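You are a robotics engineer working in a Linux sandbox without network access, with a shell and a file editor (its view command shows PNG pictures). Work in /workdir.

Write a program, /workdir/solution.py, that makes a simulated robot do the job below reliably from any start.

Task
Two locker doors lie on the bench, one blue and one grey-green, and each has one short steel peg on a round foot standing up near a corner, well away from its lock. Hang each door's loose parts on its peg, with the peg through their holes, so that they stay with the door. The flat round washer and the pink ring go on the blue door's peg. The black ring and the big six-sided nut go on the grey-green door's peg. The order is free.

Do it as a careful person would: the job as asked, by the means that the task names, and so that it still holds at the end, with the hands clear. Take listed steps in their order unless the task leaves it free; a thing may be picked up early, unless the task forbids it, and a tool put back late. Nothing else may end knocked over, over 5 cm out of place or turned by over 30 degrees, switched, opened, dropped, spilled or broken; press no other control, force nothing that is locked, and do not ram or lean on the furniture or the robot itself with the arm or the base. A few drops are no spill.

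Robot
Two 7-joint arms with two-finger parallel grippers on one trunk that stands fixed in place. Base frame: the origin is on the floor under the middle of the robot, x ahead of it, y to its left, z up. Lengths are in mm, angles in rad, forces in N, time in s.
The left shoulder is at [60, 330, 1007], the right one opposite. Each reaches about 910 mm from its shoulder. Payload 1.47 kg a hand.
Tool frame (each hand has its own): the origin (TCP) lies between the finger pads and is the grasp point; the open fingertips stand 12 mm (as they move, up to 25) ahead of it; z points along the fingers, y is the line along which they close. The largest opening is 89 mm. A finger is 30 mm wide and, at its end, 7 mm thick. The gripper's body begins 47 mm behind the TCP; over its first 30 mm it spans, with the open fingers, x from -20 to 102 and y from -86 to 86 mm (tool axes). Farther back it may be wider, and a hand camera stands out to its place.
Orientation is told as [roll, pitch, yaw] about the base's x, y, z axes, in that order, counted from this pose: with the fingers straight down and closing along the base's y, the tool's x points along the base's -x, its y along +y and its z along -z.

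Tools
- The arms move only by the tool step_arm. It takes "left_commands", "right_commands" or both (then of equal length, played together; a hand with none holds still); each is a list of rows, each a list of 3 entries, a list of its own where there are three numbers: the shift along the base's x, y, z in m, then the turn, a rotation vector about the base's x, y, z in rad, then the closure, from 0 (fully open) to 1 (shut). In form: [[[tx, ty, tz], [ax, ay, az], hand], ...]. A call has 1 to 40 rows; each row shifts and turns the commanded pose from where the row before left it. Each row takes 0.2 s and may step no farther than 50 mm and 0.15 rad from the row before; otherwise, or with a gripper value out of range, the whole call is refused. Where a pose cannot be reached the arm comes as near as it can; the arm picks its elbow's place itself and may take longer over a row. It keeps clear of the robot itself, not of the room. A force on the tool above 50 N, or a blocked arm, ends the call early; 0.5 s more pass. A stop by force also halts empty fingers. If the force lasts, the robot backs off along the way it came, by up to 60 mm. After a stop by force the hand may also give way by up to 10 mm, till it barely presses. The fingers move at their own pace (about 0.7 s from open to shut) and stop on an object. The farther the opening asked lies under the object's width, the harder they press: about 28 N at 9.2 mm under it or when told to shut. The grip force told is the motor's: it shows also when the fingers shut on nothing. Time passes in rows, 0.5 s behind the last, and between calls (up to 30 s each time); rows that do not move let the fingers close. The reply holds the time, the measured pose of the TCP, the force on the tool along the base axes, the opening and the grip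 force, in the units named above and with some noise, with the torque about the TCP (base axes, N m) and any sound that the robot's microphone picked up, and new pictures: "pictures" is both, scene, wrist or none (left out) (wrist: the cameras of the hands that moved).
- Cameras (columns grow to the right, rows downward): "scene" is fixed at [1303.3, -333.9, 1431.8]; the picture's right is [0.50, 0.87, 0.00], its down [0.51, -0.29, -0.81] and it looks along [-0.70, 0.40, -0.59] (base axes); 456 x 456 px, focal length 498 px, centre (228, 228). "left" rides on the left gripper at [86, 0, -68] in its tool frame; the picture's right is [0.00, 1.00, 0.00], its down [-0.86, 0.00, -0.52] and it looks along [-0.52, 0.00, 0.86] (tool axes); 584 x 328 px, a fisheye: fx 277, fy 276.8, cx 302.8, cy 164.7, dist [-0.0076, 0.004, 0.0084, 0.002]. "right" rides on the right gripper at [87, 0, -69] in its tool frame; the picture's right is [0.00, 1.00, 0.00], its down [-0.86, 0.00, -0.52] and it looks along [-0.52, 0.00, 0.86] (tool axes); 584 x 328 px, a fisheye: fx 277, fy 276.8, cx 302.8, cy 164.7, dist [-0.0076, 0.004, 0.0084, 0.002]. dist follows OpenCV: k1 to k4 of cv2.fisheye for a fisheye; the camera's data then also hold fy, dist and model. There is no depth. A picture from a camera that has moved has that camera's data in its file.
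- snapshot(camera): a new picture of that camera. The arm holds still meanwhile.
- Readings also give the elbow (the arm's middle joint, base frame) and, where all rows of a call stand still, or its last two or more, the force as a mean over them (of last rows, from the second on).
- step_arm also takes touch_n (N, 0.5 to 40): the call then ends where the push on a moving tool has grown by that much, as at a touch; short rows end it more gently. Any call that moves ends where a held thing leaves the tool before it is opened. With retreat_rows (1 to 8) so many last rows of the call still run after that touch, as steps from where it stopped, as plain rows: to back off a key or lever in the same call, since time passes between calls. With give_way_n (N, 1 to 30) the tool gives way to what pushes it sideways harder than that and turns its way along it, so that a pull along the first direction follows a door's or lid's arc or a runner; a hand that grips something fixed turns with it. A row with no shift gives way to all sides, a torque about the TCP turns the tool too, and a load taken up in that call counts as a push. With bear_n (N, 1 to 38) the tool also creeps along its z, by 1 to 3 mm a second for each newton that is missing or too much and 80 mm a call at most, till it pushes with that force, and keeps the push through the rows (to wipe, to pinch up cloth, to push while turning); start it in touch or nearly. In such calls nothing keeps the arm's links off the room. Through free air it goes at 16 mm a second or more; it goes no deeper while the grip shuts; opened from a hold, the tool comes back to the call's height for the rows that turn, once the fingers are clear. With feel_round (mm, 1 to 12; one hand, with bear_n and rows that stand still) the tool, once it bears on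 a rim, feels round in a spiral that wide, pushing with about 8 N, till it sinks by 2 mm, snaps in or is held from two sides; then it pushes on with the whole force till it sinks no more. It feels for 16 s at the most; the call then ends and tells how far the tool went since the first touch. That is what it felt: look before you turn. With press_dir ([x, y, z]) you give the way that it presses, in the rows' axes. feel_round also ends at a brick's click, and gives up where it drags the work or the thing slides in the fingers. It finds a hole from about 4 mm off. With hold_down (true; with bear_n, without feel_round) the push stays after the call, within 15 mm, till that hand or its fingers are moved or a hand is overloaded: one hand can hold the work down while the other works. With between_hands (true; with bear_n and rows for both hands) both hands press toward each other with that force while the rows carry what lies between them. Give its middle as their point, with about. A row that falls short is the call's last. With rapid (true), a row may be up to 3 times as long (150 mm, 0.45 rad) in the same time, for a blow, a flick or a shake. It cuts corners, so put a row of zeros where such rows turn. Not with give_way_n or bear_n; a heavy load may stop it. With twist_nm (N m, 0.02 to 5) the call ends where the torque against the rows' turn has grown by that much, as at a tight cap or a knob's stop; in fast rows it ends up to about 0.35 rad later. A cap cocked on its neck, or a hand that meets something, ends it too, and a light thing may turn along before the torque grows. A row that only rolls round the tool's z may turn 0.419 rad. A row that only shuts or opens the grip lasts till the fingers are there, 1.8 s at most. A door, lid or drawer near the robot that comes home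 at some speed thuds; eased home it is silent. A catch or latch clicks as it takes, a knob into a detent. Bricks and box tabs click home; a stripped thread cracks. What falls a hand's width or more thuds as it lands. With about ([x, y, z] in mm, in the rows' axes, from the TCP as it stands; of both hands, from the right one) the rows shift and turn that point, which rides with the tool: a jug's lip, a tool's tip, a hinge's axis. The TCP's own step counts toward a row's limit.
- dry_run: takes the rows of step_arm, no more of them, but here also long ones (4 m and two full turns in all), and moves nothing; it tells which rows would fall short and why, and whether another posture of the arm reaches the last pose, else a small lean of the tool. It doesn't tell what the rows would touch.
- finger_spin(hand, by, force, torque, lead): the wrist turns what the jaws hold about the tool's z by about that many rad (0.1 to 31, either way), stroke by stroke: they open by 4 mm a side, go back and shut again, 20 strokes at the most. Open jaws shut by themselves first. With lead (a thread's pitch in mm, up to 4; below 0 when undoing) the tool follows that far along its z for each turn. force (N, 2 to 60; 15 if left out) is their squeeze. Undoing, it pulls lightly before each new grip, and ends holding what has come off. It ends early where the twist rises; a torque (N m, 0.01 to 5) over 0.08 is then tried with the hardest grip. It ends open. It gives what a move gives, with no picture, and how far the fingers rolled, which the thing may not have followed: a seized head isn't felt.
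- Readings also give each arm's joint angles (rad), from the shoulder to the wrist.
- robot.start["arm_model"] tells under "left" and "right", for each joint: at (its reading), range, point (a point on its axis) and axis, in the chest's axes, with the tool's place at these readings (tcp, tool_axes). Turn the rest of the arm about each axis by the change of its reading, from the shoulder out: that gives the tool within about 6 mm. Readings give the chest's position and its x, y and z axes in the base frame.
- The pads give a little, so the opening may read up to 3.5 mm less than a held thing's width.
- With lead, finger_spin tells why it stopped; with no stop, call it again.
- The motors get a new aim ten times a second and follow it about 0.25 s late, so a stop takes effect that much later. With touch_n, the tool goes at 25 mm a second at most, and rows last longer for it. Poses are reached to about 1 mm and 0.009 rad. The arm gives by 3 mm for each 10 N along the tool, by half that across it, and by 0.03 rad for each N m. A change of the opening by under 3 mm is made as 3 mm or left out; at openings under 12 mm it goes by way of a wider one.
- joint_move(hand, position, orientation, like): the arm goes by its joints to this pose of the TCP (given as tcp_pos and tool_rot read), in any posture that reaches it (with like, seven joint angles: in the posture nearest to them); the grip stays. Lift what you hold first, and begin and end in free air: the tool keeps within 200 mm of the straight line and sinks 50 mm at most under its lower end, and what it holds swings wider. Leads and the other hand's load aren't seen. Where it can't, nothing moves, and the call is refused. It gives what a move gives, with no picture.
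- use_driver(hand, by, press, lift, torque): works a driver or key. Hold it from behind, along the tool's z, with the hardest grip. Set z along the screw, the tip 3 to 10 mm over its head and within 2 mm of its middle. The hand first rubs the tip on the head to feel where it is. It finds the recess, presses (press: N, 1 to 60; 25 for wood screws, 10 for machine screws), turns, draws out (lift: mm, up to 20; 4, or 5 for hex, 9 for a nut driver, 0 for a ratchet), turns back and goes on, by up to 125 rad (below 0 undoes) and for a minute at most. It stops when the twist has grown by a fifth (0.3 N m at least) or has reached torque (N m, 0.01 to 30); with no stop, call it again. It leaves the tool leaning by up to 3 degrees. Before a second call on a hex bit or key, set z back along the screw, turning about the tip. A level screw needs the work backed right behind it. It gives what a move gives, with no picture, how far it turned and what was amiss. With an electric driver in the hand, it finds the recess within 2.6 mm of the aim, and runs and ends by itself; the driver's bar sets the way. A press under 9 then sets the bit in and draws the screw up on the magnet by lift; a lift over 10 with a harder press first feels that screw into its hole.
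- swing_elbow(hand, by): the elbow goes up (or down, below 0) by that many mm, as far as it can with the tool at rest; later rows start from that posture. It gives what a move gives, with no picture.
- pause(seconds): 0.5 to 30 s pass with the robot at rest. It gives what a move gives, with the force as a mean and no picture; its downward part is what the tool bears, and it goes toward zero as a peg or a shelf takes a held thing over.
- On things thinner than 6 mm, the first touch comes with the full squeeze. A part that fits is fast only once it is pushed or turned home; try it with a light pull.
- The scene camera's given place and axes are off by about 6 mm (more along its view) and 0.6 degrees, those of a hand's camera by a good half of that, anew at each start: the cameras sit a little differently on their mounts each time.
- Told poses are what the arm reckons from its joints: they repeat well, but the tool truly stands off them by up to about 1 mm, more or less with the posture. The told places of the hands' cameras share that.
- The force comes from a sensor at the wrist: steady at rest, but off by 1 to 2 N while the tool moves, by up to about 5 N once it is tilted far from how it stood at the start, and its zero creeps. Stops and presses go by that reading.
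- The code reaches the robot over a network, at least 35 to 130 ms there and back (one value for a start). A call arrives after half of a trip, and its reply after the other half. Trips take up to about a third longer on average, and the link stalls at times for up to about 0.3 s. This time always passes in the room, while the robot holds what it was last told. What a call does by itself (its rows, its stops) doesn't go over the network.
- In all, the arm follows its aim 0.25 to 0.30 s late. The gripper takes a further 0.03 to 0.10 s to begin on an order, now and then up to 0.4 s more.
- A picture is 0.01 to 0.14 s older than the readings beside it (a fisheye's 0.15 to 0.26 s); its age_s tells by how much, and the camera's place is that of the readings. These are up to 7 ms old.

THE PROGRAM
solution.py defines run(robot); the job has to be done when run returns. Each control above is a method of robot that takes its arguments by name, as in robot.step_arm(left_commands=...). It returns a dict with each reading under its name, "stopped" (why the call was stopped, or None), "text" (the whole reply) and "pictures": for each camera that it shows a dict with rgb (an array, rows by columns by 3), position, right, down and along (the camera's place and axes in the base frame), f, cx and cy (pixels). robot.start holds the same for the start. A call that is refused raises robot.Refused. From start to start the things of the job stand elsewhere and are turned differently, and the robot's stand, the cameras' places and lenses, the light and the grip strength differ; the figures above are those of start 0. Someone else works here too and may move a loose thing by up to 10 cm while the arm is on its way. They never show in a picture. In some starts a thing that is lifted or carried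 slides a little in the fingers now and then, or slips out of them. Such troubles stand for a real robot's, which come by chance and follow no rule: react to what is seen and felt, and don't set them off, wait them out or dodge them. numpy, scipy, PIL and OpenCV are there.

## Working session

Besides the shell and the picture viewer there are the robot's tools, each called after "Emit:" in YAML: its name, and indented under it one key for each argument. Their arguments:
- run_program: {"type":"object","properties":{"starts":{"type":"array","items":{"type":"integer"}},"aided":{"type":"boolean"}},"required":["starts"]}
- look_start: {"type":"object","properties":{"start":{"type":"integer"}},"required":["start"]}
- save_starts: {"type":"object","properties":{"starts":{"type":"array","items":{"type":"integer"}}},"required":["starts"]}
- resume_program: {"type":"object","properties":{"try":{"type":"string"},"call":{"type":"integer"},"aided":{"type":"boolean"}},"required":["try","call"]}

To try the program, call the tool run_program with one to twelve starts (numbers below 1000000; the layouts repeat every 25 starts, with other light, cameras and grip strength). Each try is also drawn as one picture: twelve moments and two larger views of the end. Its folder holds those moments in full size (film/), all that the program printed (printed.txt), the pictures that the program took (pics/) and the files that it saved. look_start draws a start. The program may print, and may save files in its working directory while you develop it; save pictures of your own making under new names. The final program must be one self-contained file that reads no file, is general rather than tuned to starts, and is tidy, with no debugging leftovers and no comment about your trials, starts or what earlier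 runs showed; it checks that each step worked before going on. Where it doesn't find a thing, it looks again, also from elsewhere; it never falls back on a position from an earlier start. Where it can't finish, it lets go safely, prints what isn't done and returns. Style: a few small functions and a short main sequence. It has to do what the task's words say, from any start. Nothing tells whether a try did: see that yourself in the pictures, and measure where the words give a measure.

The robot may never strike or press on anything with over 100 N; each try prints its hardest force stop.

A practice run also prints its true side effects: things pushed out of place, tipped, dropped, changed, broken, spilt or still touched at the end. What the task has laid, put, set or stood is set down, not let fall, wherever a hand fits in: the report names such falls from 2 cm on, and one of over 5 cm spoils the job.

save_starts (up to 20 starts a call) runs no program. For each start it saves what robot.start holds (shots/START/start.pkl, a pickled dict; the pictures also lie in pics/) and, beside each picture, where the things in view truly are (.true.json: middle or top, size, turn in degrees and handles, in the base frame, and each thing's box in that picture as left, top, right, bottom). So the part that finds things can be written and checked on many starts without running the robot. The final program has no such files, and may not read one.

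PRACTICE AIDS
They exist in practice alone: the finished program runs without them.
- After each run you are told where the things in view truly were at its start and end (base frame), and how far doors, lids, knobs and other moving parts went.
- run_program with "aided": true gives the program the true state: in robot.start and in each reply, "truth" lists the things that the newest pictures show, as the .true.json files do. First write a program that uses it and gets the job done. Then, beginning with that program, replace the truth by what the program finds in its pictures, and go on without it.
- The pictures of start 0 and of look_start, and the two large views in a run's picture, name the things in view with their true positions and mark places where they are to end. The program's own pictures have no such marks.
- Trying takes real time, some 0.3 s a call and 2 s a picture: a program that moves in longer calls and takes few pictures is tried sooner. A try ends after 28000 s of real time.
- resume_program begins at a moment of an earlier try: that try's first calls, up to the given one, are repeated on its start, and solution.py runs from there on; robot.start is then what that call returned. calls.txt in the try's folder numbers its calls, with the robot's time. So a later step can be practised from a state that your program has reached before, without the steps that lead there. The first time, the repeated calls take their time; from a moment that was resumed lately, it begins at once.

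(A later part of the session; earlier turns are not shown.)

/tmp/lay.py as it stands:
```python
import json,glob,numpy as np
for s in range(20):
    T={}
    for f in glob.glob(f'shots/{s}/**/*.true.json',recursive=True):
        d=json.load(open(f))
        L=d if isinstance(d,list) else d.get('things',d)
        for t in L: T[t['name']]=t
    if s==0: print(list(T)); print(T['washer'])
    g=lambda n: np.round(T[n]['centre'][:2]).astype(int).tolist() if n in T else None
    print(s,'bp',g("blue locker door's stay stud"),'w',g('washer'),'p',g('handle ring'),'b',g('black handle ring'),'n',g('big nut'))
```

View /tmp/a.png

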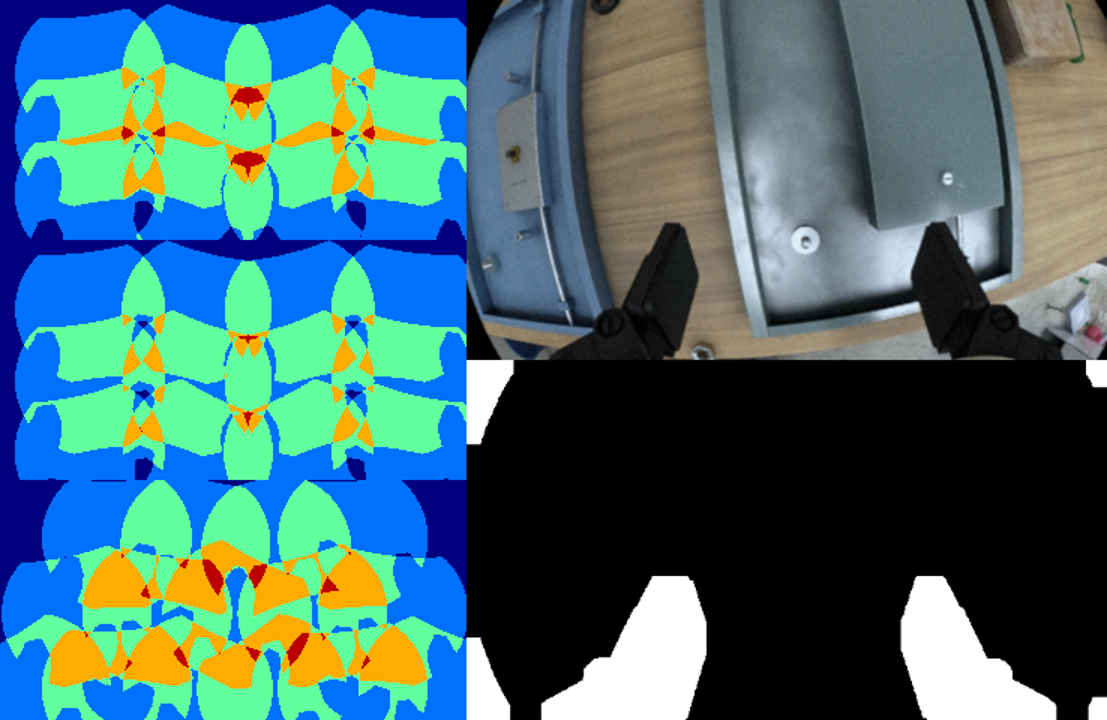

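```bash
cd /workdir && cat -n dev/main.py
```

```text
     1	"""Hang each locker door's loose parts on its peg, guided by the hand cameras and by touch.
     2	
     3	Lengths are in mm and angles in rad, in the robot's base frame. A thing's place is the middle of
     4	its top face (a peg's: of its foot). A hand's pose is (x, y, z, heading, tilt): the fingers close
     5	level and lean by tilt from straight down toward the heading, with the camera on their upper side.
     6	"""
     7	from collections import namedtuple
     8	from itertools import product
     9	
    10	import cv2
    11	import numpy as np
    12	from numpy.linalg import norm
    13	from scipy.optimize import least_squares
    14	from scipy.spatial.transform import Rotation
    15	
    16	TILTS = np.arange(0, 1.16, 0.05)
    17	
    18	# Size of a thing; then how it is taken: the opening, the tilts that will do and the height of the
    19	# fingertips over its underside. Only upright fingers get hold of the thin washer.
    20	Thing = namedtuple("Thing", "radius hole height opening tilts lift", defaults=[None] * 3)
    21	THINGS = {
    22	    "washer": Thing(16.4, 7.3, 3, 41, TILTS[:1], 0.0),
    23	    "pink ring": Thing(20.5, 12.1, 12, 49, TILTS[6:], 1.5),
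    24	    "black ring": Thing(20.5, 12.1, 12, 49, TILTS[6:], 1.5),
    25	    "nut": Thing(12, 6.7, 13, 33, TILTS[6:], 2.5),
    26	    "peg": Thing(13, 0, 12),
    27	}
    28	# The pegs are short. To have them pass through every hole, the pink ring goes on top of the
    29	# washer and the black ring goes down around the nut.
    30	JOBS = {"blue": ["washer", "pink ring"], "grey-green": ["nut", "black ring"]}
    31	
    32	BENCH = 780.0
    33	FOOT_TOP, PEG_TIP, DOOR_RIM, CARRY = BENCH + np.array([15, 29, 30, 48])
    34	UP = np.array([0.0, 0.0, 1.0])
    35	CAMERA, CAMERA_LEAN = np.array([86, 0, -68]), 0.545  # in the tool frame
    36	FINGERTIP = np.array([-15, 0, 25.4])  # the lowest edge of the leaning fingers
    37	BETWEEN_TIPS = np.array([-5, 0, 20])
    38	HOVER, NEAR_LOOK, FAR_LOOK = 55, 190, 290
    39	SURVEY = np.array(list(product((520, 680, 840), (-420, -140, 140, 420), [BENCH])))
    40	ATTEMPTS = 10
    41	
    42	Match = namedtuple("Match", "score place yaw")
    43	
    44	
    45	class Setback(Exception):
    46	    """A step did not work; the message says which."""
    47	
    48	
    49	# ---------------------------------------------------------------- geometry
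    50	
    51	def level(heading):
    52	    return np.stack([np.cos(heading), np.sin(heading), np.zeros_like(heading)], -1)
    53	
    54	
    55	def apart(a, b):
    56	    return norm((a - b)[..., :2], axis=-1)
    57	
    58	
    59	def tool_axes(heading, tilt):
    60	    ahead, cos, sin = level(heading), np.cos(tilt), np.sin(tilt)
    61	    return np.column_stack([cos * ahead + sin * UP, np.cross(ahead, UP), sin * ahead - cos * UP])
    62	
    63	
    64	def pose_for(point, heading, tilt, tool_point):
    65	    """The pose that brings a point of the tool frame to a point of the room."""
    66	    return np.r_[point - tool_axes(heading, tilt) @ tool_point, heading, tilt]
    67	
    68	
    69	def raised(pose, by):
    70	    return pose + [0, 0, by, 0, 0]
    71	
    72	
    73	# ---------------------------------------------------------------- pictures
    74	
    75	def project(picture, points, mount=np.zeros(6)):
    76	    """Pixels of points in a fisheye picture; mount shifts and turns the camera from its told place."""
    77	    axes = np.column_stack([picture["right"], picture["down"], picture["along"]])
    78	    local = ((points - picture["position"]) @ axes - mount[:3]) @ cv2.Rodrigues(mount[3:])[0]
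    79	    radius = norm(local[..., :2], axis=-1, keepdims=True) + 1e-9
    80	    angle = np.arctan2(radius, local[..., 2:])
    81	    angle *= np.polyval([*picture["dist"][::-1], 1], angle ** 2)
    82	    return local[..., :2] * angle / radius * [picture["f"], picture["fy"]] + [picture["cx"], picture["cy"]]
    83	
    84	
    85	def sample(picture, points):
    86	    """Colours at a 2-D array of points; NaN outside the picture."""
    87	    pixels = project(picture, points, picture["mount"]).astype(np.float32)
    88	    colours = cv2.remap(picture["rgb"].astype(np.float32), pixels, None, cv2.INTER_CUBIC,
    89	                        borderValue=(np.nan,) * 3)
    90	    return np.maximum(colours, 0) + 10
    91	
    92	
    93	def grid(centre, span, scale):
    94	    steps = np.arange(-span * scale, span * scale + 1) / scale
    95	    return centre + np.stack(np.meshgrid(steps, steps, 0, indexing="ij"), -1)[:, :, 0]
    96	
    97	
    98	def log_colour(picture, place, radius):
    99	    """Median log (red, green, blue) on a level circle."""
   100	    circle = place + radius * level(np.linspace(0, 2 * np.pi, 36))
   101	    return np.log(np.median(sample(picture, circle[None])[0], axis=0))
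   102	
   103	
   104	def wood_warmth(picture):
   105	    """The log of red over blue above which a colour is the bench's wood."""
   106	    rgb = picture["rgb"][::4, ::4] + 10.0
   107	    return 0.55 * np.percentile(np.log(rgb[..., 0] / rgb[..., 2]), 85)
   108	
   109	
   110	def has_colour_of(name, picture, place):
   111	    thing = THINGS[name]
   112	    red, green, blue = log_colour(picture, place, thing.radius - 3.5)
   113	    pink, brass = red + blue - 2 * green > 0.2, green - blue > 0.25
   114	    return {"pink ring": pink, "black ring": not pink}.get(name, not (pink or brass))
   115	
   116	
   117	def edge_field(view, scale):
   118	    """Edges as complex numbers: twice the direction, with a strength that levels off at 1."""
   119	    along_x, along_y = np.gradient(cv2.GaussianBlur(np.sqrt(view), (0, 0), 0.4 + 0.3 * scale), axis=(0, 1))
   120	    field = np.nan_to_num(((along_x + 1j * along_y) ** 2).sum(-1))
   121	    strength = np.sqrt(np.abs(field)) + 1e-6
   122	    return field / (strength * (strength + 0.15 / np.sqrt(scale)))
   123	
   124	
   125	def outline_kernel(name, yaw, scale):
   126	    """The edge field that a thing's top face gives: its rim and its hole."""
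   127	    thing = THINGS[name]
   128	    normals = circle = np.exp(2j * np.pi * (np.arange(120) + 0.5) / 120)
   129	    if name == "nut":
   130	        normals = np.exp(1j * np.pi / 3 * np.round(np.angle(circle) * 3 / np.pi))
   131	    points = thing.radius * circle / (circle / normals).real
   132	    if thing.hole:
   133	        inner = circle[::4 if name == "nut" else 2]
   134	        points, normals = np.r_[points, thing.hole * inner], np.r_[normals, inner]
   135	    points, normals = points * np.exp(1j * yaw) * scale, normals * np.exp(1j * yaw)
   136	    steps = np.arange(-(thing.radius + 3) * scale, (thing.radius + 3) * scale + 1)[:, None]
   137	    rows, columns = (np.maximum(1 - np.abs(steps - p), 0) for p in (points.real, points.imag))
   138	    return (rows * normals ** 2) @ columns.T / len(points)
   139	
   140	
   141	def matches(picture, name, around, span, scale, least):
   142	    """Where the thing's outline shows on the level of a place, best first."""
   143	    margin = 26
   144	    field = edge_field(sample(picture, grid(around, span + margin, scale)), scale)
   145	    yaws = np.arange(6 * scale if name == "nut" else 1) * np.pi / (18 * scale)
   146	    scores = np.array([sum(cv2.filter2D(np.float32(part(field)), -1, part(outline_kernel(name, yaw, scale)))
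   147	                           for part in (np.real, np.imag)) for yaw in yaws])
   148	    scores = scores[:, margin * scale:-margin * scale, margin * scale:-margin * scale]
   149	    if name == "nut":  # round things fit as well when the outline is turned from flats to corners
   150	        scores = np.minimum(scores, 2.5 * (scores - np.roll(scores, len(yaws) // 2, axis=0)))
   151	    best, places = scores.max(0), grid(around, span, scale)
   152	    peaks = (best == cv2.dilate(best, np.ones((15 * scale,) * 2))) & (best > least)
   153	    found = [Match(best[i, j], places[i, j], yaws[scores[:, i, j].argmax()]) for i, j in np.argwhere(peaks)]
   154	    return sorted(found, key=lambda m: -m.score)
   155	
   156	
   157	def see(picture, name, around, span=12):
   158	    """The thing in a close picture, about where it is expected."""
   159	    found = matches(picture, name, around, span, 4, 0.38)
   160	    if not found:
   161	        raise Setback(f"the {name} is not where it was expected")
   162	    return found[0]
   163	
   164	
   165	def intersect(pictures, places, leeway):
   166	    """The point that several pictures show at these places, and the change of the camera's mount
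   167	    that suits them best. leeway: how far the point and the mount are likely to be off."""
   168	    pixels = [project(picture, place, picture["mount"]) for picture, place in zip(pictures, places)]
   169	    guess = np.mean(places, axis=0)
   170	
   171	    def misfit(scaled):
   172	        point, change = guess + (scaled * leeway)[:3], (scaled * leeway)[3:]
   173	        return np.r_[np.ravel([project(picture, point, picture["mount"] + change) - pixel
   174	                               for picture, pixel in zip(pictures, pixels)]), scaled]
   175	
   176	    change = least_squares(misfit, np.zeros(9)).x * leeway
   177	    return guess + change[:3], change[3:]
   178	
   179	
   180	def likely_places(pictures, name, tops, taken):
   181	    """The few best places for a thing in pictures from high up, away from the taken ones."""
   182	    found = []
   183	    for picture, top in product(pictures, tops):
   184	        drop = (top - picture["position"][2]) / picture["along"][2]
   185	        found += [m for m in matches(picture, name, picture["position"] + drop * picture["along"], 240, 1, 0.5)
   186	                  if has_colour_of(name, picture, m.place)]
   187	    places = []
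   188	    for match in sorted(found, key=lambda m: -m.score):
   189	        if all(apart(match.place, other) > 22 for other in places + taken):
   190	            places.append(match.place)
   191	    return places[:4]
   192	
   193	
   194	def map_rims(pictures):
   195	    """Points on the borders of all that stands on the bench, at the height of the doors' rims."""
   196	    points = grid(np.r_[SURVEY.mean(0)[:2], DOOR_RIM], 720, 0.5)
   197	    wood = np.zeros(points.shape[:2], bool)
   198	    for picture in pictures:
   199	        red, _, blue = cv2.split(cv2.GaussianBlur(sample(picture, points), (0, 0), 0.6))
   200	        near = apart(points, picture["position"]) < 330
   201	        wood |= near & (np.log(red / blue) > wood_warmth(picture)) & (red > 0.5 * np.median(picture["rgb"]))
   202	    things = cv2.morphologyEx(np.uint8(~wood), cv2.MORPH_OPEN, np.ones((5, 5)))
   203	    return points[things > cv2.erode(things, np.ones((15, 15)))]
   204	
   205	
   206	# ---------------------------------------------------------------- the hands
   207	
   208	class Hand:
   209	    def __init__(self, robot, side):
   210	        outward = 1 if side == "left" else -1
   211	        self.robot, self.side, self.reply = robot, side, robot.start
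   212	        self.shoulder = np.array([60, 330 * outward, 1007])
   213	        self.rest = np.array([450, 520 * outward, 1020, 0, 0])
   214	        self.closure, self.mount = 0.0, np.zeros(6)
   215	        self.took_at = None
   216	
   217	    def read(self, name):
   218	        return np.array(self.reply[f"{self.side}_{name}"])
   219	
   220	    @property
   221	    def tcp(self):
   222	        return self.read("tcp_pos")
   223	
   224	    @property
   225	    def axes(self):
   226	        return Rotation.from_euler("xyz", self.read("tool_rot")).as_matrix() * [-1, 1, -1]
   227	
   228	    def where(self, tool_point):
   229	        return self.tcp + self.axes @ tool_point
   230	
   231	    def in_tool(self, point):
   232	        return (point - self.tcp) @ self.axes
   233	
   234	    def heading_to(self, place):
   235	        return np.arctan2(*(place - self.shoulder)[1::-1])
   236	
   237	    def reaches(self, pose):
   238	        """Whether the wrist, 247 mm behind the TCP and 76 mm to its side, is well within reach."""
   239	        forward = tool_axes(*pose[3:])[:, 2]
   240	        to_wrist = pose[:3] - 247 * forward - self.shoulder
   241	        return np.hypot(to_wrist @ forward, norm(np.cross(to_wrist, forward)) - 76) < 640
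   242	
   243	    def first_in_reach(self, poses):
   244	        return next((pose for pose in poses if self.reaches(pose)), poses[-1])
   245	
   246	    def play(self, shift=0 * UP, turn=0 * UP, step=40, rows=1, **options):
   247	        rows = int(np.clip(np.ceil(max(norm(shift) / step, norm(turn) / 0.14)), rows, 40))
   248	        row = [(shift / rows / 1000).tolist(), (turn / rows).tolist(), self.closure]
   249	        self.reply = self.robot.step_arm(**{f"{self.side}_commands": [row] * rows}, **options)
   250	
   251	    def turn_to(self, pose):
   252	        return Rotation.from_matrix(tool_axes(*pose[3:]) @ self.axes.T).as_rotvec()
   253	
   254	    def move(self, pose, step=40):
   255	        for _ in range(3):
   256	            self.play(pose[:3] - self.tcp, self.turn_to(pose), step)
   257	            if self.reply["stopped"]:
   258	                raise Setback(self.reply["stopped"].split(";")[0])
   259	            if norm(pose[:3] - self.tcp) < 4 and norm(self.turn_to(pose)) < 0.03:
   260	                return
   261	        raise Setback(f"the {self.side} hand fell short of its goal")
   262	
   263	    def feel(self, shift, force=2):
   264	        """Go slowly, until a touch."""
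   265	        self.play(shift, step=1.5, touch_n=force)
   266	
   267	    def rise(self):
   268	        """Go straight up until the fingertips are clear of the doors."""
   269	        self.play(max(CARRY + 2 - self.where(FINGERTIP)[2], 0) * UP, step=15)
   270	
   271	    def grip(self, opening):
   272	        self.closure = 1 - opening / 89
   273	        self.play()
   274	
   275	    def holds(self):
   276	        return self.closure == 1 and self.read("finger_gap") > 18
   277	
   278	    def look(self):
   279	        self.play(rows=4, pictures="wrist")
   280	        return dict(self.reply["pictures"][self.side], mount=self.mount)
   281	
   282	    def look_at(self, place, height, sideways=0, swing=0, least_tilt=0.3):
   283	        heading, self.closure = self.heading_to(place) + swing, 0.0
   284	        eye = place + height * UP + sideways * level(heading + np.pi / 2)
   285	        self.move(self.first_in_reach([
   286	            pose_for(eye - height * np.tan(tilt - CAMERA_LEAN) * level(heading), heading, tilt, CAMERA)
   287	            for tilt in TILTS[TILTS >= least_tilt]]))
   288	        return self.look()
   289	
   290	    def turn_camera_outward(self):
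   291	        """Go to rest and make the half turn of the wrist, the way round that its range allows."""
   292	        last_axis = self.robot.start["arm_model"][self.side]["axis"][-1]
< truncated lines 294-323 >
...BS}
   323	        self.rims = None
   324	
   325	    def hand_for(self, *places):
   326	        """The hand that has the shorter reach to these places; the other gets out of its way."""
   327	        hand, other = sorted(self.hands, key=lambda h: apart(np.array(places), h.shoulder).max())
   328	        other.park()
   329	        return hand
   330	
   331	    def survey(self, spots):
   332	        spots = sorted(spots, key=lambda spot: (spot[1], spot[0]))
   333	        return [self.hand_for(spot).look_at(spot, FAR_LOOK, least_tilt=0.5) for spot in spots]
   334	
   335	    def others(self, name):
   336	        return [place for other, place in self.places.items() if other != name]
   337	
   338	
   339	def inspect(hand, name, place):
   340	    """Measure a thing's place, height and turn from two close pictures."""
   341	    pictures = [hand.look_at(place, NEAR_LOOK, sideways) for sideways in (-45, 45)]
   342	    for _ in range(2):
   343	        found = [see(picture, name, place, 16) for picture in pictures]
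   344	        place, _ = intersect(pictures, [m.place for m in found], np.r_[50, 50, 50, np.zeros(6)])
   345	    if apart(found[0].place, found[1].place) > 2.5 or place[2] < BENCH + THINGS[name].height - 8:
   346	        raise Setback(f"two pictures of the {name} do not agree")
   347	    if not any(has_colour_of(name, picture, place) for picture in pictures):
   348	        raise Setback(f"what looks like the {name} has another colour")
   349	    return max(found, key=lambda m: m.score)._replace(place=place)
   350	
   351	
   352	def calibrate(hand, peg):
   353	    """Look at a peg from several sides, to learn its place and how the camera sits on the hand."""
   354	    views = ((175, -90, -0.8, 0.35), (175, 90, -0.8, 0.35), (145, 0, 0, 0), (175, 0, 0, 0.6),
   355	             (175, -90, 0.8, 0.35), (175, 90, 0.8, 0.35))
   356	    pictures = [hand.look_at(peg, *view) for view in views]
   357	    for _ in range(2):
   358	        pictures = [dict(picture, mount=hand.mount) for picture in pictures]
   359	        places = [see(picture, "peg", peg, 18).place for picture in pictures]
   360	        peg, change = intersect(pictures, places, np.r_[50, 50, 0.7, 3, 3, 7, [0.005] * 3])
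   361	        hand.mount = hand.mount + change
   362	    return peg
   363	
   364	
   365	def find_pegs(bench):
   366	    """Survey the bench, tell the doors apart by colour and calibrate each hand on its nearer peg."""
   367	    pictures = []
   368	    for shift in ((0, 0, 0), (-60, 140, 0), (40, -70, 0)):
   369	        pictures += bench.survey(SURVEY + shift)
   370	        pegs = [place for place in likely_places(pictures, "peg", [FOOT_TOP], [])
   371	                if stands_on_door(pictures, place)][:2]
   372	        if len(pegs) == 2:
   373	            break
   374	    else:
   375	        raise Setback("the two pegs were not found")
   376	    first, second = (np.array([log_colour(picture, peg, 32) for picture in pictures]) for peg in pegs)
   377	    if np.nanmedian((first - second) @ [0, -1, 1]) < 0:
   378	        pegs.reverse()
   379	    bench.pegs, bench.rims = dict(zip(JOBS, pegs)), map_rims(pictures)
   380	    for name in ("pink ring", "black ring", "washer", "nut"):
   381	        for place in likely_places(pictures, name, [BENCH + THINGS[name].height], pegs + bench.others(name))[:1]:
   382	            bench.places[name] = place
   383	    for hand, other in (bench.hands, bench.hands[::-1]):
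   384	        other.park()
   385	        door = min(JOBS, key=lambda d: apart(bench.pegs[d], hand.shoulder))
   386	        bench.pegs[door] = calibrate(hand, bench.pegs[door])
   387	
   388	
   389	def stands_on_door(pictures, place):
   390	    picture = min(pictures, key=lambda p: apart(p["position"], place))
   391	    red, _, blue = log_colour(picture, place - 12 * UP, 32)
   392	    return red - blue < wood_warmth(picture)
   393	
   394	
   395	def search(bench, name):
   396	    """Places to try for a part: where it was last, then around there, then all over the bench."""
   397	    tops = BENCH + THINGS[name].height + np.array([0, 20, 40])
   398	    surveys = [SURVEY, SURVEY + (-60, 140, 0)]
   399	    if name in bench.places:
   400	        yield bench.places[name]
   401	        surveys.insert(0, np.r_[bench.places[name][:2], BENCH] - [(0, 0, 0), (70, 0, 0)])
   402	    for spots in surveys:
   403	        yield from likely_places(bench.survey(spots), name, tops, bench.others(name))
   404	
   405	
   406	def find(bench, name, door):
   407	    for place in search(bench, name):
   408	        hand = bench.hand_for(place, bench.pegs[door])
   409	        try:
   410	            seen = inspect(hand, name, place)
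   411	        except Setback:
   412	            continue
   413	        bench.places[name] = seen.place
   414	        return hand, seen
   415	    raise Setback(f"the {name} was not found")
   416	
   417	
   418	# ---------------------------------------------------------------- taking and hanging
   419	
   420	def obstacles(bench, name, place):
   421	    """Points near a part that the fingers have to keep off."""
   422	    circle = level(np.linspace(0, 2 * np.pi, 24))
   423	    points = np.vstack([bench.rims] + [other + 20 * circle for other in bench.others(name)]
   424	                       + [peg + THINGS["peg"].radius * circle for peg in bench.pegs.values()])
   425	    distance = apart(points, place)
   426	    return points[(distance > THINGS[name].radius + 2) & (distance < 120)]
   427	
   428	
   429	def plan_grasp(hand, name, seen, peg, points, blocked):
   430	    """The pose, fingertips level with the part's underside, that leaves the fingers the most room."""
   431	    part, straight = THINGS[name], hand.heading_to(seen.place)
   432	    headings = seen.yaw + np.arange(-3.5, 3) * np.pi / 3 if name == "nut" else straight + np.arange(-16, 17) / 10
   433	    plans = []
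   434	    for heading in headings[np.abs(headings - straight) < 1.61]:
   435	        for tilt in part.tilts:
   436	            # Leaning fingers end in a wedge; the part belongs in the middle of its width.
   437	            depth, slope = (part.height - part.lift) / 2, np.tan(tilt) + 1e-6
   438	            ahead = (min(depth / slope, 30 * np.cos(tilt)) - depth * slope) / 2
   439	            pose = pose_for(seen.place - part.height * UP - ahead * level(heading), heading, tilt, FINGERTIP)
   440	            over_peg = pose_for(np.r_[peg[:2], CARRY], hand.heading_to(peg), max(tilt, 0.2), FINGERTIP)
   441	            if all(map(hand.reaches, (pose, raised(pose, HOVER), over_peg))):
   442	                along = (points - seen.place) @ level(heading) + ahead
   443	                across = np.abs((points - seen.place) @ level(heading + np.pi / 2))
   444	                room = np.max([across - part.opening / 2 - 14, along - 27 * np.cos(tilt), -30 * slope - along], 0)
   445	                merit = room.min(initial=5) - 3 * abs(heading - straight) - 10 * tilt
   446	                plans.append((merit - 30 * sum(abs(heading - h) < 0.5 for h in blocked), pose))
   447	                break
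   448	    return max(plans, key=lambda plan: plan[0])[1] if plans else None
   449	
   450	
   451	def drag(hand, name, place, points, distance):
   452	    """Hook the shut fingertips into a part's hole and draw it nearer, to where there is room."""
   453	    goals = place + distance * level(np.arange(16) * np.pi / 8)
   454	    goal = max(goals, key=lambda g: apart(points, g).min(initial=45) - 0.2 * apart(g, hand.shoulder))
   455	    hover = place + (HOVER - THINGS[name].height) * UP
   456	    hand.move(hand.first_in_reach([pose_for(hover, hand.heading_to(place), tilt, FINGERTIP) for tilt in TILTS[12:]]))
   457	    hand.grip(0)
   458	    hand.feel(-(HOVER + 5) * UP)
   459	    hand.play(goal - place - 1.5 * UP, step=3, touch_n=12)
   460	
   461	
   462	def pick(bench, hand, name, seen, door, blocked):
   463	    """Take a part and lift it; returns its place in the tool frame."""
   464	    part, points = THINGS[name], obstacles(bench, name, seen.place)
   465	    pose = plan_grasp(hand, name, seen, bench.pegs[door], points, blocked)
   466	    if pose is None:
   467	        drag(hand, name, seen.place, points, 60)
   468	        raise Setback(f"the {name} had to be drawn nearer")
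   469	    hand.move(raised(pose, HOVER))
   470	    hand.grip(part.opening)
   471	    hand.feel(pose[:3] - hand.tcp - 8 * UP)
   472	    above = hand.tcp[2] - pose[2] if hand.reply["stopped"] else 0
   473	    place = see(hand.look(), name, seen.place + (above < 7) * above * UP).place
   474	    if apart(place, seen.place) > 6:
   475	        raise Setback(f"the {name} has moved")
   476	    if above >= 7:
   477	        blocked.append(pose[3])
   478	        if len(blocked) % 2:
   479	            hand.rise()
   480	            drag(hand, name, seen.place, points, 25)
   481	        raise Setback(f"there was no room for the fingers beside the {name}")
   482	    hand.play(part.lift * UP)
   483	    hand.grip(0)
   484	    hand.took_at = np.r_[hand.tcp, pose[3:]]
   485	    if not abs(hand.read("finger_gap") - 2 * part.radius) < 7:
   486	        hand.grip(part.opening)
   487	        raise Setback(f"the fingers did not get the {name}")
   488	    held = hand.in_tool(place)
   489	    hand.rise()
   490	    return held
   491	
   492	
   493	def bring(hand, name, held, place, heading):
   494	    """Move a held part to a place and look at it there; returns the picture and where it is held."""
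   495	    if hand.holds():
   496	        tilts = hand.took_at[4] + TILTS[:5]
   497	        hand.move(hand.first_in_reach([pose_for(place, heading, tilt, held) for tilt in tilts]), step=20)
   498	        picture = hand.look()
   499	    if not hand.holds():
   500	        raise Setback(f"the {name} slipped out of the fingers")
   501	    return picture, hand.in_tool(see(picture, name, hand.where(held)).place)
   502	
   503	
   504	def lower_onto_peg(hand, name, held, seat):
   505	    """Lower a part until it rests on the seat around the peg; tells whether it got there."""
   506	    part = THINGS[name]
   507	    hover = np.r_[seat[:2], PEG_TIP + 6 + part.height]
   508	    _, held = bring(hand, name, held, hover, hand.heading_to(seat))
   509	    hand.play(hover - hand.where(held), step=5)
   510	    hand.feel((seat[2] - PEG_TIP - 12) * UP)
   511	    place = see(hand.look(), name, hand.where(held)).place
   512	    return apart(place, seat) < part.hole - 2 and place[2] < seat[2] + part.height + 6
   513	
   514	
   515	def work_around_nut(hand, name, held, nut, attempt):
   516	    """Work a ring down around the nut; tells whether it got there.
   517	
   518	    The ring's hole has six flats that just fit the nut's. One of them is dipped beside the nut and
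   519	    pushes it against the peg, which lines the two up; then the ring is levelled and pressed home.
   520	    The fingers' gap tells how far those flats are turned from the pads, but not which way.
   521	    """
   522	    part, sixth = THINGS[name], np.pi / 3
   523	    skew = sixth / 2 - np.arccos(min(hand.read("finger_gap") / (2 * part.radius), 1))
   524	    to_flat = np.pi / 2 + (-1) ** attempt * (skew + (0, 0.2, -0.2)[attempt // 2])
   525	    flat = nut.yaw + sixth * np.round((hand.heading_to(nut.place) + to_flat - nut.yaw) / sixth)
   526	    push, dip = level(flat), 0.2 * np.cross(level(flat), UP)
   527	    _, held = bring(hand, name, held, nut.place + (part.height + 8) * UP, flat - to_flat)
   528	    edge = hand.in_tool(hand.where(held) - part.height * UP - part.hole * push)
   529	    hand.play((nut.place - 4 * push - hand.where(held)) * [1, 1, 0], dip, about=(hand.axes @ edge).tolist())
   530	    hand.feel(-18 * UP)
   531	    dipped = hand.where(edge)[2]
   532	    hand.play(12 * push, step=1, touch_n=4)
   533	    hand.play(1.5 * push, -dip, rows=8, about=(hand.axes @ edge).tolist())
   534	    hand.feel(-2 * UP, 10)
   535	    hand.play(-2.5 * push)
   536	    hand.feel(-18 * UP, 20)
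   537	    return hand.where(edge)[2] < dipped
   538	
   539	
   540	def hang(bench, hand, name, held, door):
   541	    """Carry a part to its peg, seat it there and let go."""
   542	    peg, below = bench.pegs[door], (["peg"] + bench.hung[door])[-1]
   543	    seat = np.r_[peg[:2], FOOT_TOP + sum(THINGS[other].height for other in bench.hung[door])]
   544	    short_of_peg = np.r_[peg[:2], CARRY + THINGS[name].height] - 58 * level(hand.heading_to(peg))
   545	    for attempt in range(6):
   546	        picture, held = bring(hand, name, held, short_of_peg, hand.heading_to(peg))
   547	        base = see(picture, below, seat)
   548	        if (work_around_nut(hand, name, held, base, attempt) if below == "nut"
   549	                else lower_onto_peg(hand, name, held, base.place)):
   550	            bench.places[name] = hand.where(held)
   551	            hand.grip(THINGS[name].opening)
   552	            hand.rise()
   553	            return
   554	        hand.rise()
   555	    raise Setback(f"the {name} did not go onto the peg")
   556	
   557	
   558	def hang_part(bench, name, door):
   559	    """Find a part, take it and hang it, until it is seen to lie on its peg."""
   560	    blocked = []
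   561	    for attempts_left in range(ATTEMPTS, -1, -1):
   562	        hand, seen = find(bench, name, door)
   563	        if apart(seen.place, bench.pegs[door]) < 11 and seen.place[2] - THINGS[name].height < PEG_TIP - 6:
   564	            bench.hung[door].append(name)
   565	            return
   566	        try:
   567	            if attempts_left:
   568	                hang(bench, hand, name, pick(bench, hand, name, seen, door, blocked), door)
   569	        except Setback as setback:
   570	            print(f"Setback with the {name}: {setback}.")
   571	            hand.let_go()
   572	            bench.places[name] = np.r_[hand.where(BETWEEN_TIPS)[:2], seen.place[2]]
   573	    raise Setback(f"the {name} could not be hung in {ATTEMPTS} attempts")
   574	
   575	
   576	def run(robot):
   577	    bench = Bench(robot)
   578	    try:
   579	        for hand in bench.hands:
   580	            hand.turn_camera_outward()
   581	        find_pegs(bench)
   582	        for door, names in JOBS.items():
   583	            for name in names:
   584	                try:
   585	                    hang_part(bench, name, door)
   586	                except Setback as setback:
   587	                    print(f"Giving up: {setback}.")
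   588	        for hand in bench.hands:
   589	            hand.park()
   590	    except (Setback, robot.Refused) as setback:
   591	        print(f"Stopping: {setback}.")
   592	        for hand in bench.hands:
   593	            hand.let_go()
   594	    for door, names in JOBS.items():
   595	        for name in names:
   596	            print(f"The {name} is {'on' if name in bench.hung[door] else 'NOT on'} the {door} door's peg.")
```

```bash
cd /workdir && cat dev/hook.py && cat dev/show.py && cat dev/crop.py && ls runs dev
```

```text
# ======== development logging (not part of the final program) ========
import pickle as _pk, traceback as _tb
_LOG=[]; _PICS=[]; _T={}
_N={'washer':'washer','handle ring':'pink ring','black handle ring':'black ring','big nut':'nut',"blue locker door's stay stud":'bluepeg',"teal locker door's stay stud":'tealpeg'}
def _l(*a): _LOG.append(' '.join(str(np.round(x,2).tolist()) if isinstance(x,(np.ndarray,float,np.floating)) else str(x) for x in a))
_play=Hand.play
def _hplay(s,*a,**k):
    _play(s,*a,**k); r=s.reply
    for t in r.get('truth') or []:
        if t['name'] in _N: _T[_N[t['name']]]=t
    _l(f"  {r['time_s']:6.1f} {s.side[0]} tcp",s.tcp,'rot',s.read('tool_rot'),'gap',s.read('finger_gap'),'F',s.read('ft_force'),'q',np.round(s.read('joint angles'),1),('STOP '+r['stopped'][:110]) if r['stopped'] else '', 'PIC%d'%len(_PICS) if 'pictures' in k else '',' '.join(f"{n[:3]}({t['centre'][0]:.0f},{t['centre'][1]:.0f},{t['foot_top_z'][0]:.0f} y{t['yaw']:.0f} t{t['tilt']})" for n,t in _T.items() if s.read('finger_gap')<60 and 'peg' not in n and norm(t['centre']-s.tcp)<50))
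Hand.play=_hplay
_look=Hand.look
def _hlook(s):
    p=_look(s); p['n']=len(_PICS); p['truth']={_N[t['name']]:t for t in s.reply.get('truth') or [] if t['name'] in _N}; p['tcp']=s.tcp; p['axes']=s.axes; p['gap']=s.read('finger_gap'); _PICS.append(p); return p
Hand.look=_hlook
_see=see
def see(picture,name,around,*a,**k):
    try: m=_see(picture,name,around,*a,**k)
    except Setback:
        _l('    see',picture['n'],name,'FAILED around',around,picture['truth'].get(name,{}).get('centre','')); picture.setdefault('fits',[]).append((name,around,None)); raise
    picture.setdefault('fits',[]).append((name,around,m._asdict()))
    ts=[t for n,t in picture['truth'].items() if n==name or name=='peg' and n.endswith('peg')]
    e=''
    if ts:
        t=min(ts,key=lambda t:apart(np.array(t['centre']),m.place)); e=f"ERR {np.round(m.place-[*t['centre'][:2],795 if name=='peg' else t['foot_top_z'][1]],1).tolist()} tilt {t['tilt']}"
    _l('    see',picture['n'],name,round(float(m.score),2),m.place,'d',m.place-around,e); return m
def _wrap(n):
    f=globals()[n]
    def g(*a,**k):
        _l(n.upper(),*[x for x in a if isinstance(x,str) or isinstance(x,np.ndarray) and x.size<6])
        try: r=f(*a,**k)
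        except Setback as e: _l(n.upper(),'SETBACK',e); raise
        _l(n.upper(),'->',r if not isinstance(r,list) else [np.round(x).tolist() for x in r]); return r
    globals()[n]=g
for _n in ('likely_places','inspect','calibrate','plan_grasp','drag','pick','hang','lower_onto_peg','work_around_nut'): _wrap(_n)
_cal=calibrate
def calibrate(h,p):
    r=_cal(h,p); _l('MOUNT',h.side,h.mount*[1,1,1,1e3,1e3,1e3]); return r
_run=run; _print=print
def print(*a):
    _l('PRINT',*a)
    if ' is on the ' not in a[0]: _print(*a)
def run(robot):
    try: _run(robot)
    except Exception: _print(_tb.format_exc()[-900:])
    if _T: _print('TRUE',' | '.join(f"{n} {(np.array(_T[n]['centre'][:2])-_T[p]['centre'][:2]).astype(int).tolist()} z{_T[n]['foot_top_z'][0]:.0f} t{_T[n]['tilt']}" for n,p in (('washer','bluepeg'),('pink ring','bluepeg'),('nut','tealpeg'),('black ring','tealpeg')) if n in _T and p in _T))
    open('log.txt','w').write('\n'.join(_LOG)); _pk.dump(_PICS,open('log.pkl','wb'))
import sys,re
# usage: show.py run from_pattern n [all]
L=open(f'runs/{sys.argv[1]}/log.txt').read().split('\n')
a,b=int(sys.argv[2]),int(sys.argv[3])
for i,l in enumerate(L[a:b],a):
    if re.search(r'gap 8[789]',l) and 'STOP' not in l and len(sys.argv)<5: continue
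    l=re.sub(r' q \[.*?\]','',l) if len(sys.argv)<5 else l
    l=re.sub(r'STOP stopped in (row \d+) \(\w+ hand\): (the force on the tool changed by as much as was asked)?',r'STOP \1 ',l).replace('; the commanded pose now','|').replace('np.float32','').replace('np.float64','').replace(', ',' ')
    l=re.sub(r'\|.*?(?= (was|pin|nut|bla)\(|$)','',l); print(i,re.sub(r' +',' ',l)[:170])
import sys,pickle; sys.path.insert(0,'dev')
import main as M, numpy as np, cv2
from PIL import Image
def tile(p,size=260,raw=False):
    fits=p.get('fits',[])
    name,around,m=fits[-1] if fits else (None,p['tcp']+p['axes']@[0,0,20],None)
    c=M.project(p,np.array(around),p['mount']); r=max(30,int(277*34/np.linalg.norm(p['position']-around)))
    k=size/(2*r); A=np.array([[k,0,size/2-k*c[0]],[0,k,size/2-k*c[1]]])
    im=cv2.warpAffine(np.ascontiguousarray(p['rgb']),A,(size,size),flags=cv2.INTER_CUBIC)
    im=(255*(im/255.)**.7).astype(np.uint8)
    if m and not raw:
        t=M.THINGS[name]; a=np.arange(12)*np.pi/6+m['yaw']
        for rr in (t.radius,t.hole):
            for q in M.project(p,m['place']+rr*M.level(a[::2] if name=='nut' else a),p['mount']): cv2.circle(im,tuple(np.int32(A@[*q,1])),1,(0,255,0),-1)
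    cv2.putText(im,f"{p['n']} {name} {m['score']:.2f}" if m else f"{p['n']} {name} -",(3,12),0,.42,(255,255,0),1)
    return im
if __name__=='__main__':
    T=[]
    for a in sys.argv[1:]:
        r,ns=a.split(':'); P=pickle.load(open(f'runs/{r}/log.pkl','rb'))
        T+=[tile(P[int(n)]) for n in ns.split(',')]
    w=min(6,len(T)); T+=[T[0]*0]*(-len(T)%w)
    Image.fromarray(np.vstack([np.hstack(T[i:i+w]) for i in range(0,len(T),w)])).save('/tmp/a.png')
dev:
cam.py
common.py
crop.py
data.py
exp1.py
exp2.py
exp3.py
exphead.py
hook.py
lay.py
main.py
main_v1.py
show.py
t1.py
t10.py
t2.py
t3.py
t4.py
t5.py
t6.py
t7.py
t8.py
t9.py
vis.py

runs:
002_start0
003_start0
004_start0
005_start3
006_start3
007_start0
008_start1
008_start3
008_start4
008_start5
008_start8
008_start9
009_start0
010_start0
010_start1
010_start3
011_start2
011_start5
011_start6
011_start9
012_start4
012_start6
012_start9
013_start13
013_start2
013_start6
014_start26
014_start28
014_start29
014_start32
```

```bash
cd /workdir && sed -n 288,336p dev/main.py; cat dev/t10.py; cat dev/lay.py | head -30
```

```text
        return self.look()

    def turn_camera_outward(self):
        """Go to rest and make the half turn of the wrist, the way round that its range allows."""
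        last_axis = self.robot.start["arm_model"][self.side]["axis"][-1]
        way = np.sign(self.read("joint angles")[-1] * last_axis[2])
        for heading in (np.pi, np.pi / 2, 0):
            self.move(np.r_[self.rest[:3], way * heading, 0])

    def park(self):
        if norm(self.tcp - self.rest[:3]) > 20:
            self.play(max(self.rest[2] - 60 - self.tcp[2], 0) * UP)
            self.move(self.rest)

    def let_go(self):
        """Set down what is still held where it was taken, and get clear."""
        self.play(rows=3)
        self.rise()
        if self.holds():
            self.play((self.took_at[:3] - self.tcp) * [1, 1, 0], self.turn_to(self.took_at), step=20)
        if self.holds():
            self.feel(self.took_at[:3] - self.tcp - 8 * UP)
            self.grip(self.read("finger_gap") + 10)
            self.rise()


# ---------------------------------------------------------------- finding things

class Bench:
    """The two hands, and what is known about the things before them."""

    def __init__(self, robot):
        self.hands = [Hand(robot, side) for side in ("left", "right")]
        self.places, self.pegs = {}, {}
        self.hung = {door: [] for door in JOBS}
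        self.rims = None

    def hand_for(self, *places):
        """The hand that has the shorter reach to these places; the other gets out of its way."""
        hand, other = sorted(self.hands, key=lambda h: apart(np.array(places), h.shoulder).max())
        other.park()
        return hand

    def survey(self, spots):
        spots = sorted(spots, key=lambda spot: (spot[1], spot[0]))
        return [self.hand_for(spot).look_at(spot, FAR_LOOK, least_tilt=0.5) for spot in spots]

    def others(self, name):
        return [place for other, place in self.places.items() if other != name]
import sys,pickle; sys.path.insert(0,'dev')
import main as M, numpy as np, cv2
from PIL import Image
from itertools import product
P=pickle.load(open('runs/014_start28/log.pkl','rb'))[:12]
mx=np.sort([p['rgb'].mean(2) for p in P],0); mask=cv2.dilate(cv2.morphologyEx(np.uint8((mx[-1]-mx[0]<45)&(mx[-2]<75)),cv2.MORPH_OPEN,np.ones((5,5))),np.ones((21,21)))
class R: start={}
H=[M.Hand(R,s) for s in('left','right')]
def cover(S):
    g=M.grid(np.array([730,40,790.]),620,.25); n=np.zeros(g.shape[:2])
    for s in S:
        h=min(H,key=lambda h:M.apart(s,h.shoulder)); hd=h.heading_to(s); eye=s+M.FAR_LOOK*M.UP
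        pose=h.first_in_reach([M.pose_for(eye-M.FAR_LOOK*np.tan(t-M.CAMERA_LEAN)*M.level(hd),hd,t,M.CAMERA) for t in M.TILTS[M.TILTS>=.5]])
        A=M.tool_axes(*pose[3:]); p=dict(P[0],position=pose[:3]+A@M.CAMERA,right=A@[0,1,0],down=A@[-.855,0,-.518],along=A@[-.518,0,.855])
        px=M.project(p,g).astype(np.float32); m=cv2.remap(np.float32(1-mask),px,None,cv2.INTER_NEAREST)
        n+=m*(px[...,1]>15)*(px[...,1]<313)*(M.apart(g,p['position'])<200)
    return n[75:235][::-1,::-1]
A=M.SURVEY
B=np.array([(x,y+d,780) for x,d in((470,0),(660,0),(850,0)) for y in(-420,-140,140,420)])
C=np.array([(x,y,780) for x,ys in((480,(-490,-280,-70,140,350,560)),(680,(-385,-175,35,245,455)),(880,(-280,-70,140,350))) for y in ys])
T=[]
for S in(A,B,C):
    n=cover(S); T.append(cv2.applyColorMap(np.uint8(np.minimum(n,4)*60),cv2.COLORMAP_JET)[...,::-1])
im=np.vstack(T); k=im.shape[0]
l=np.vstack([cv2.resize(P[1]['rgb'],(427,240)),cv2.resize(np.dstack([mask*255]*3),(427,240))])
Image.fromarray(np.hstack([im,l])).resize(((im.shape[1]+427)*3//2,720)).save('/tmp/a.png')
LAY={(754, -325): 0, (720, -360): 1, (655, -325): 2, (620, -417): 3, (670, -407): 4, (620, -286): 5, (639, -275): 6, (620, -369): 7, (591, -325): 8, (620, -414): 9, (670, -373): 10, (670, -308): 11, (620, -330): 12, (620, -368): 13, (670, -344): 14, (559, -325): 15, (608, -375): 16, (620, -326): 17, (720, -365): 18, (665, -325): 19}
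```

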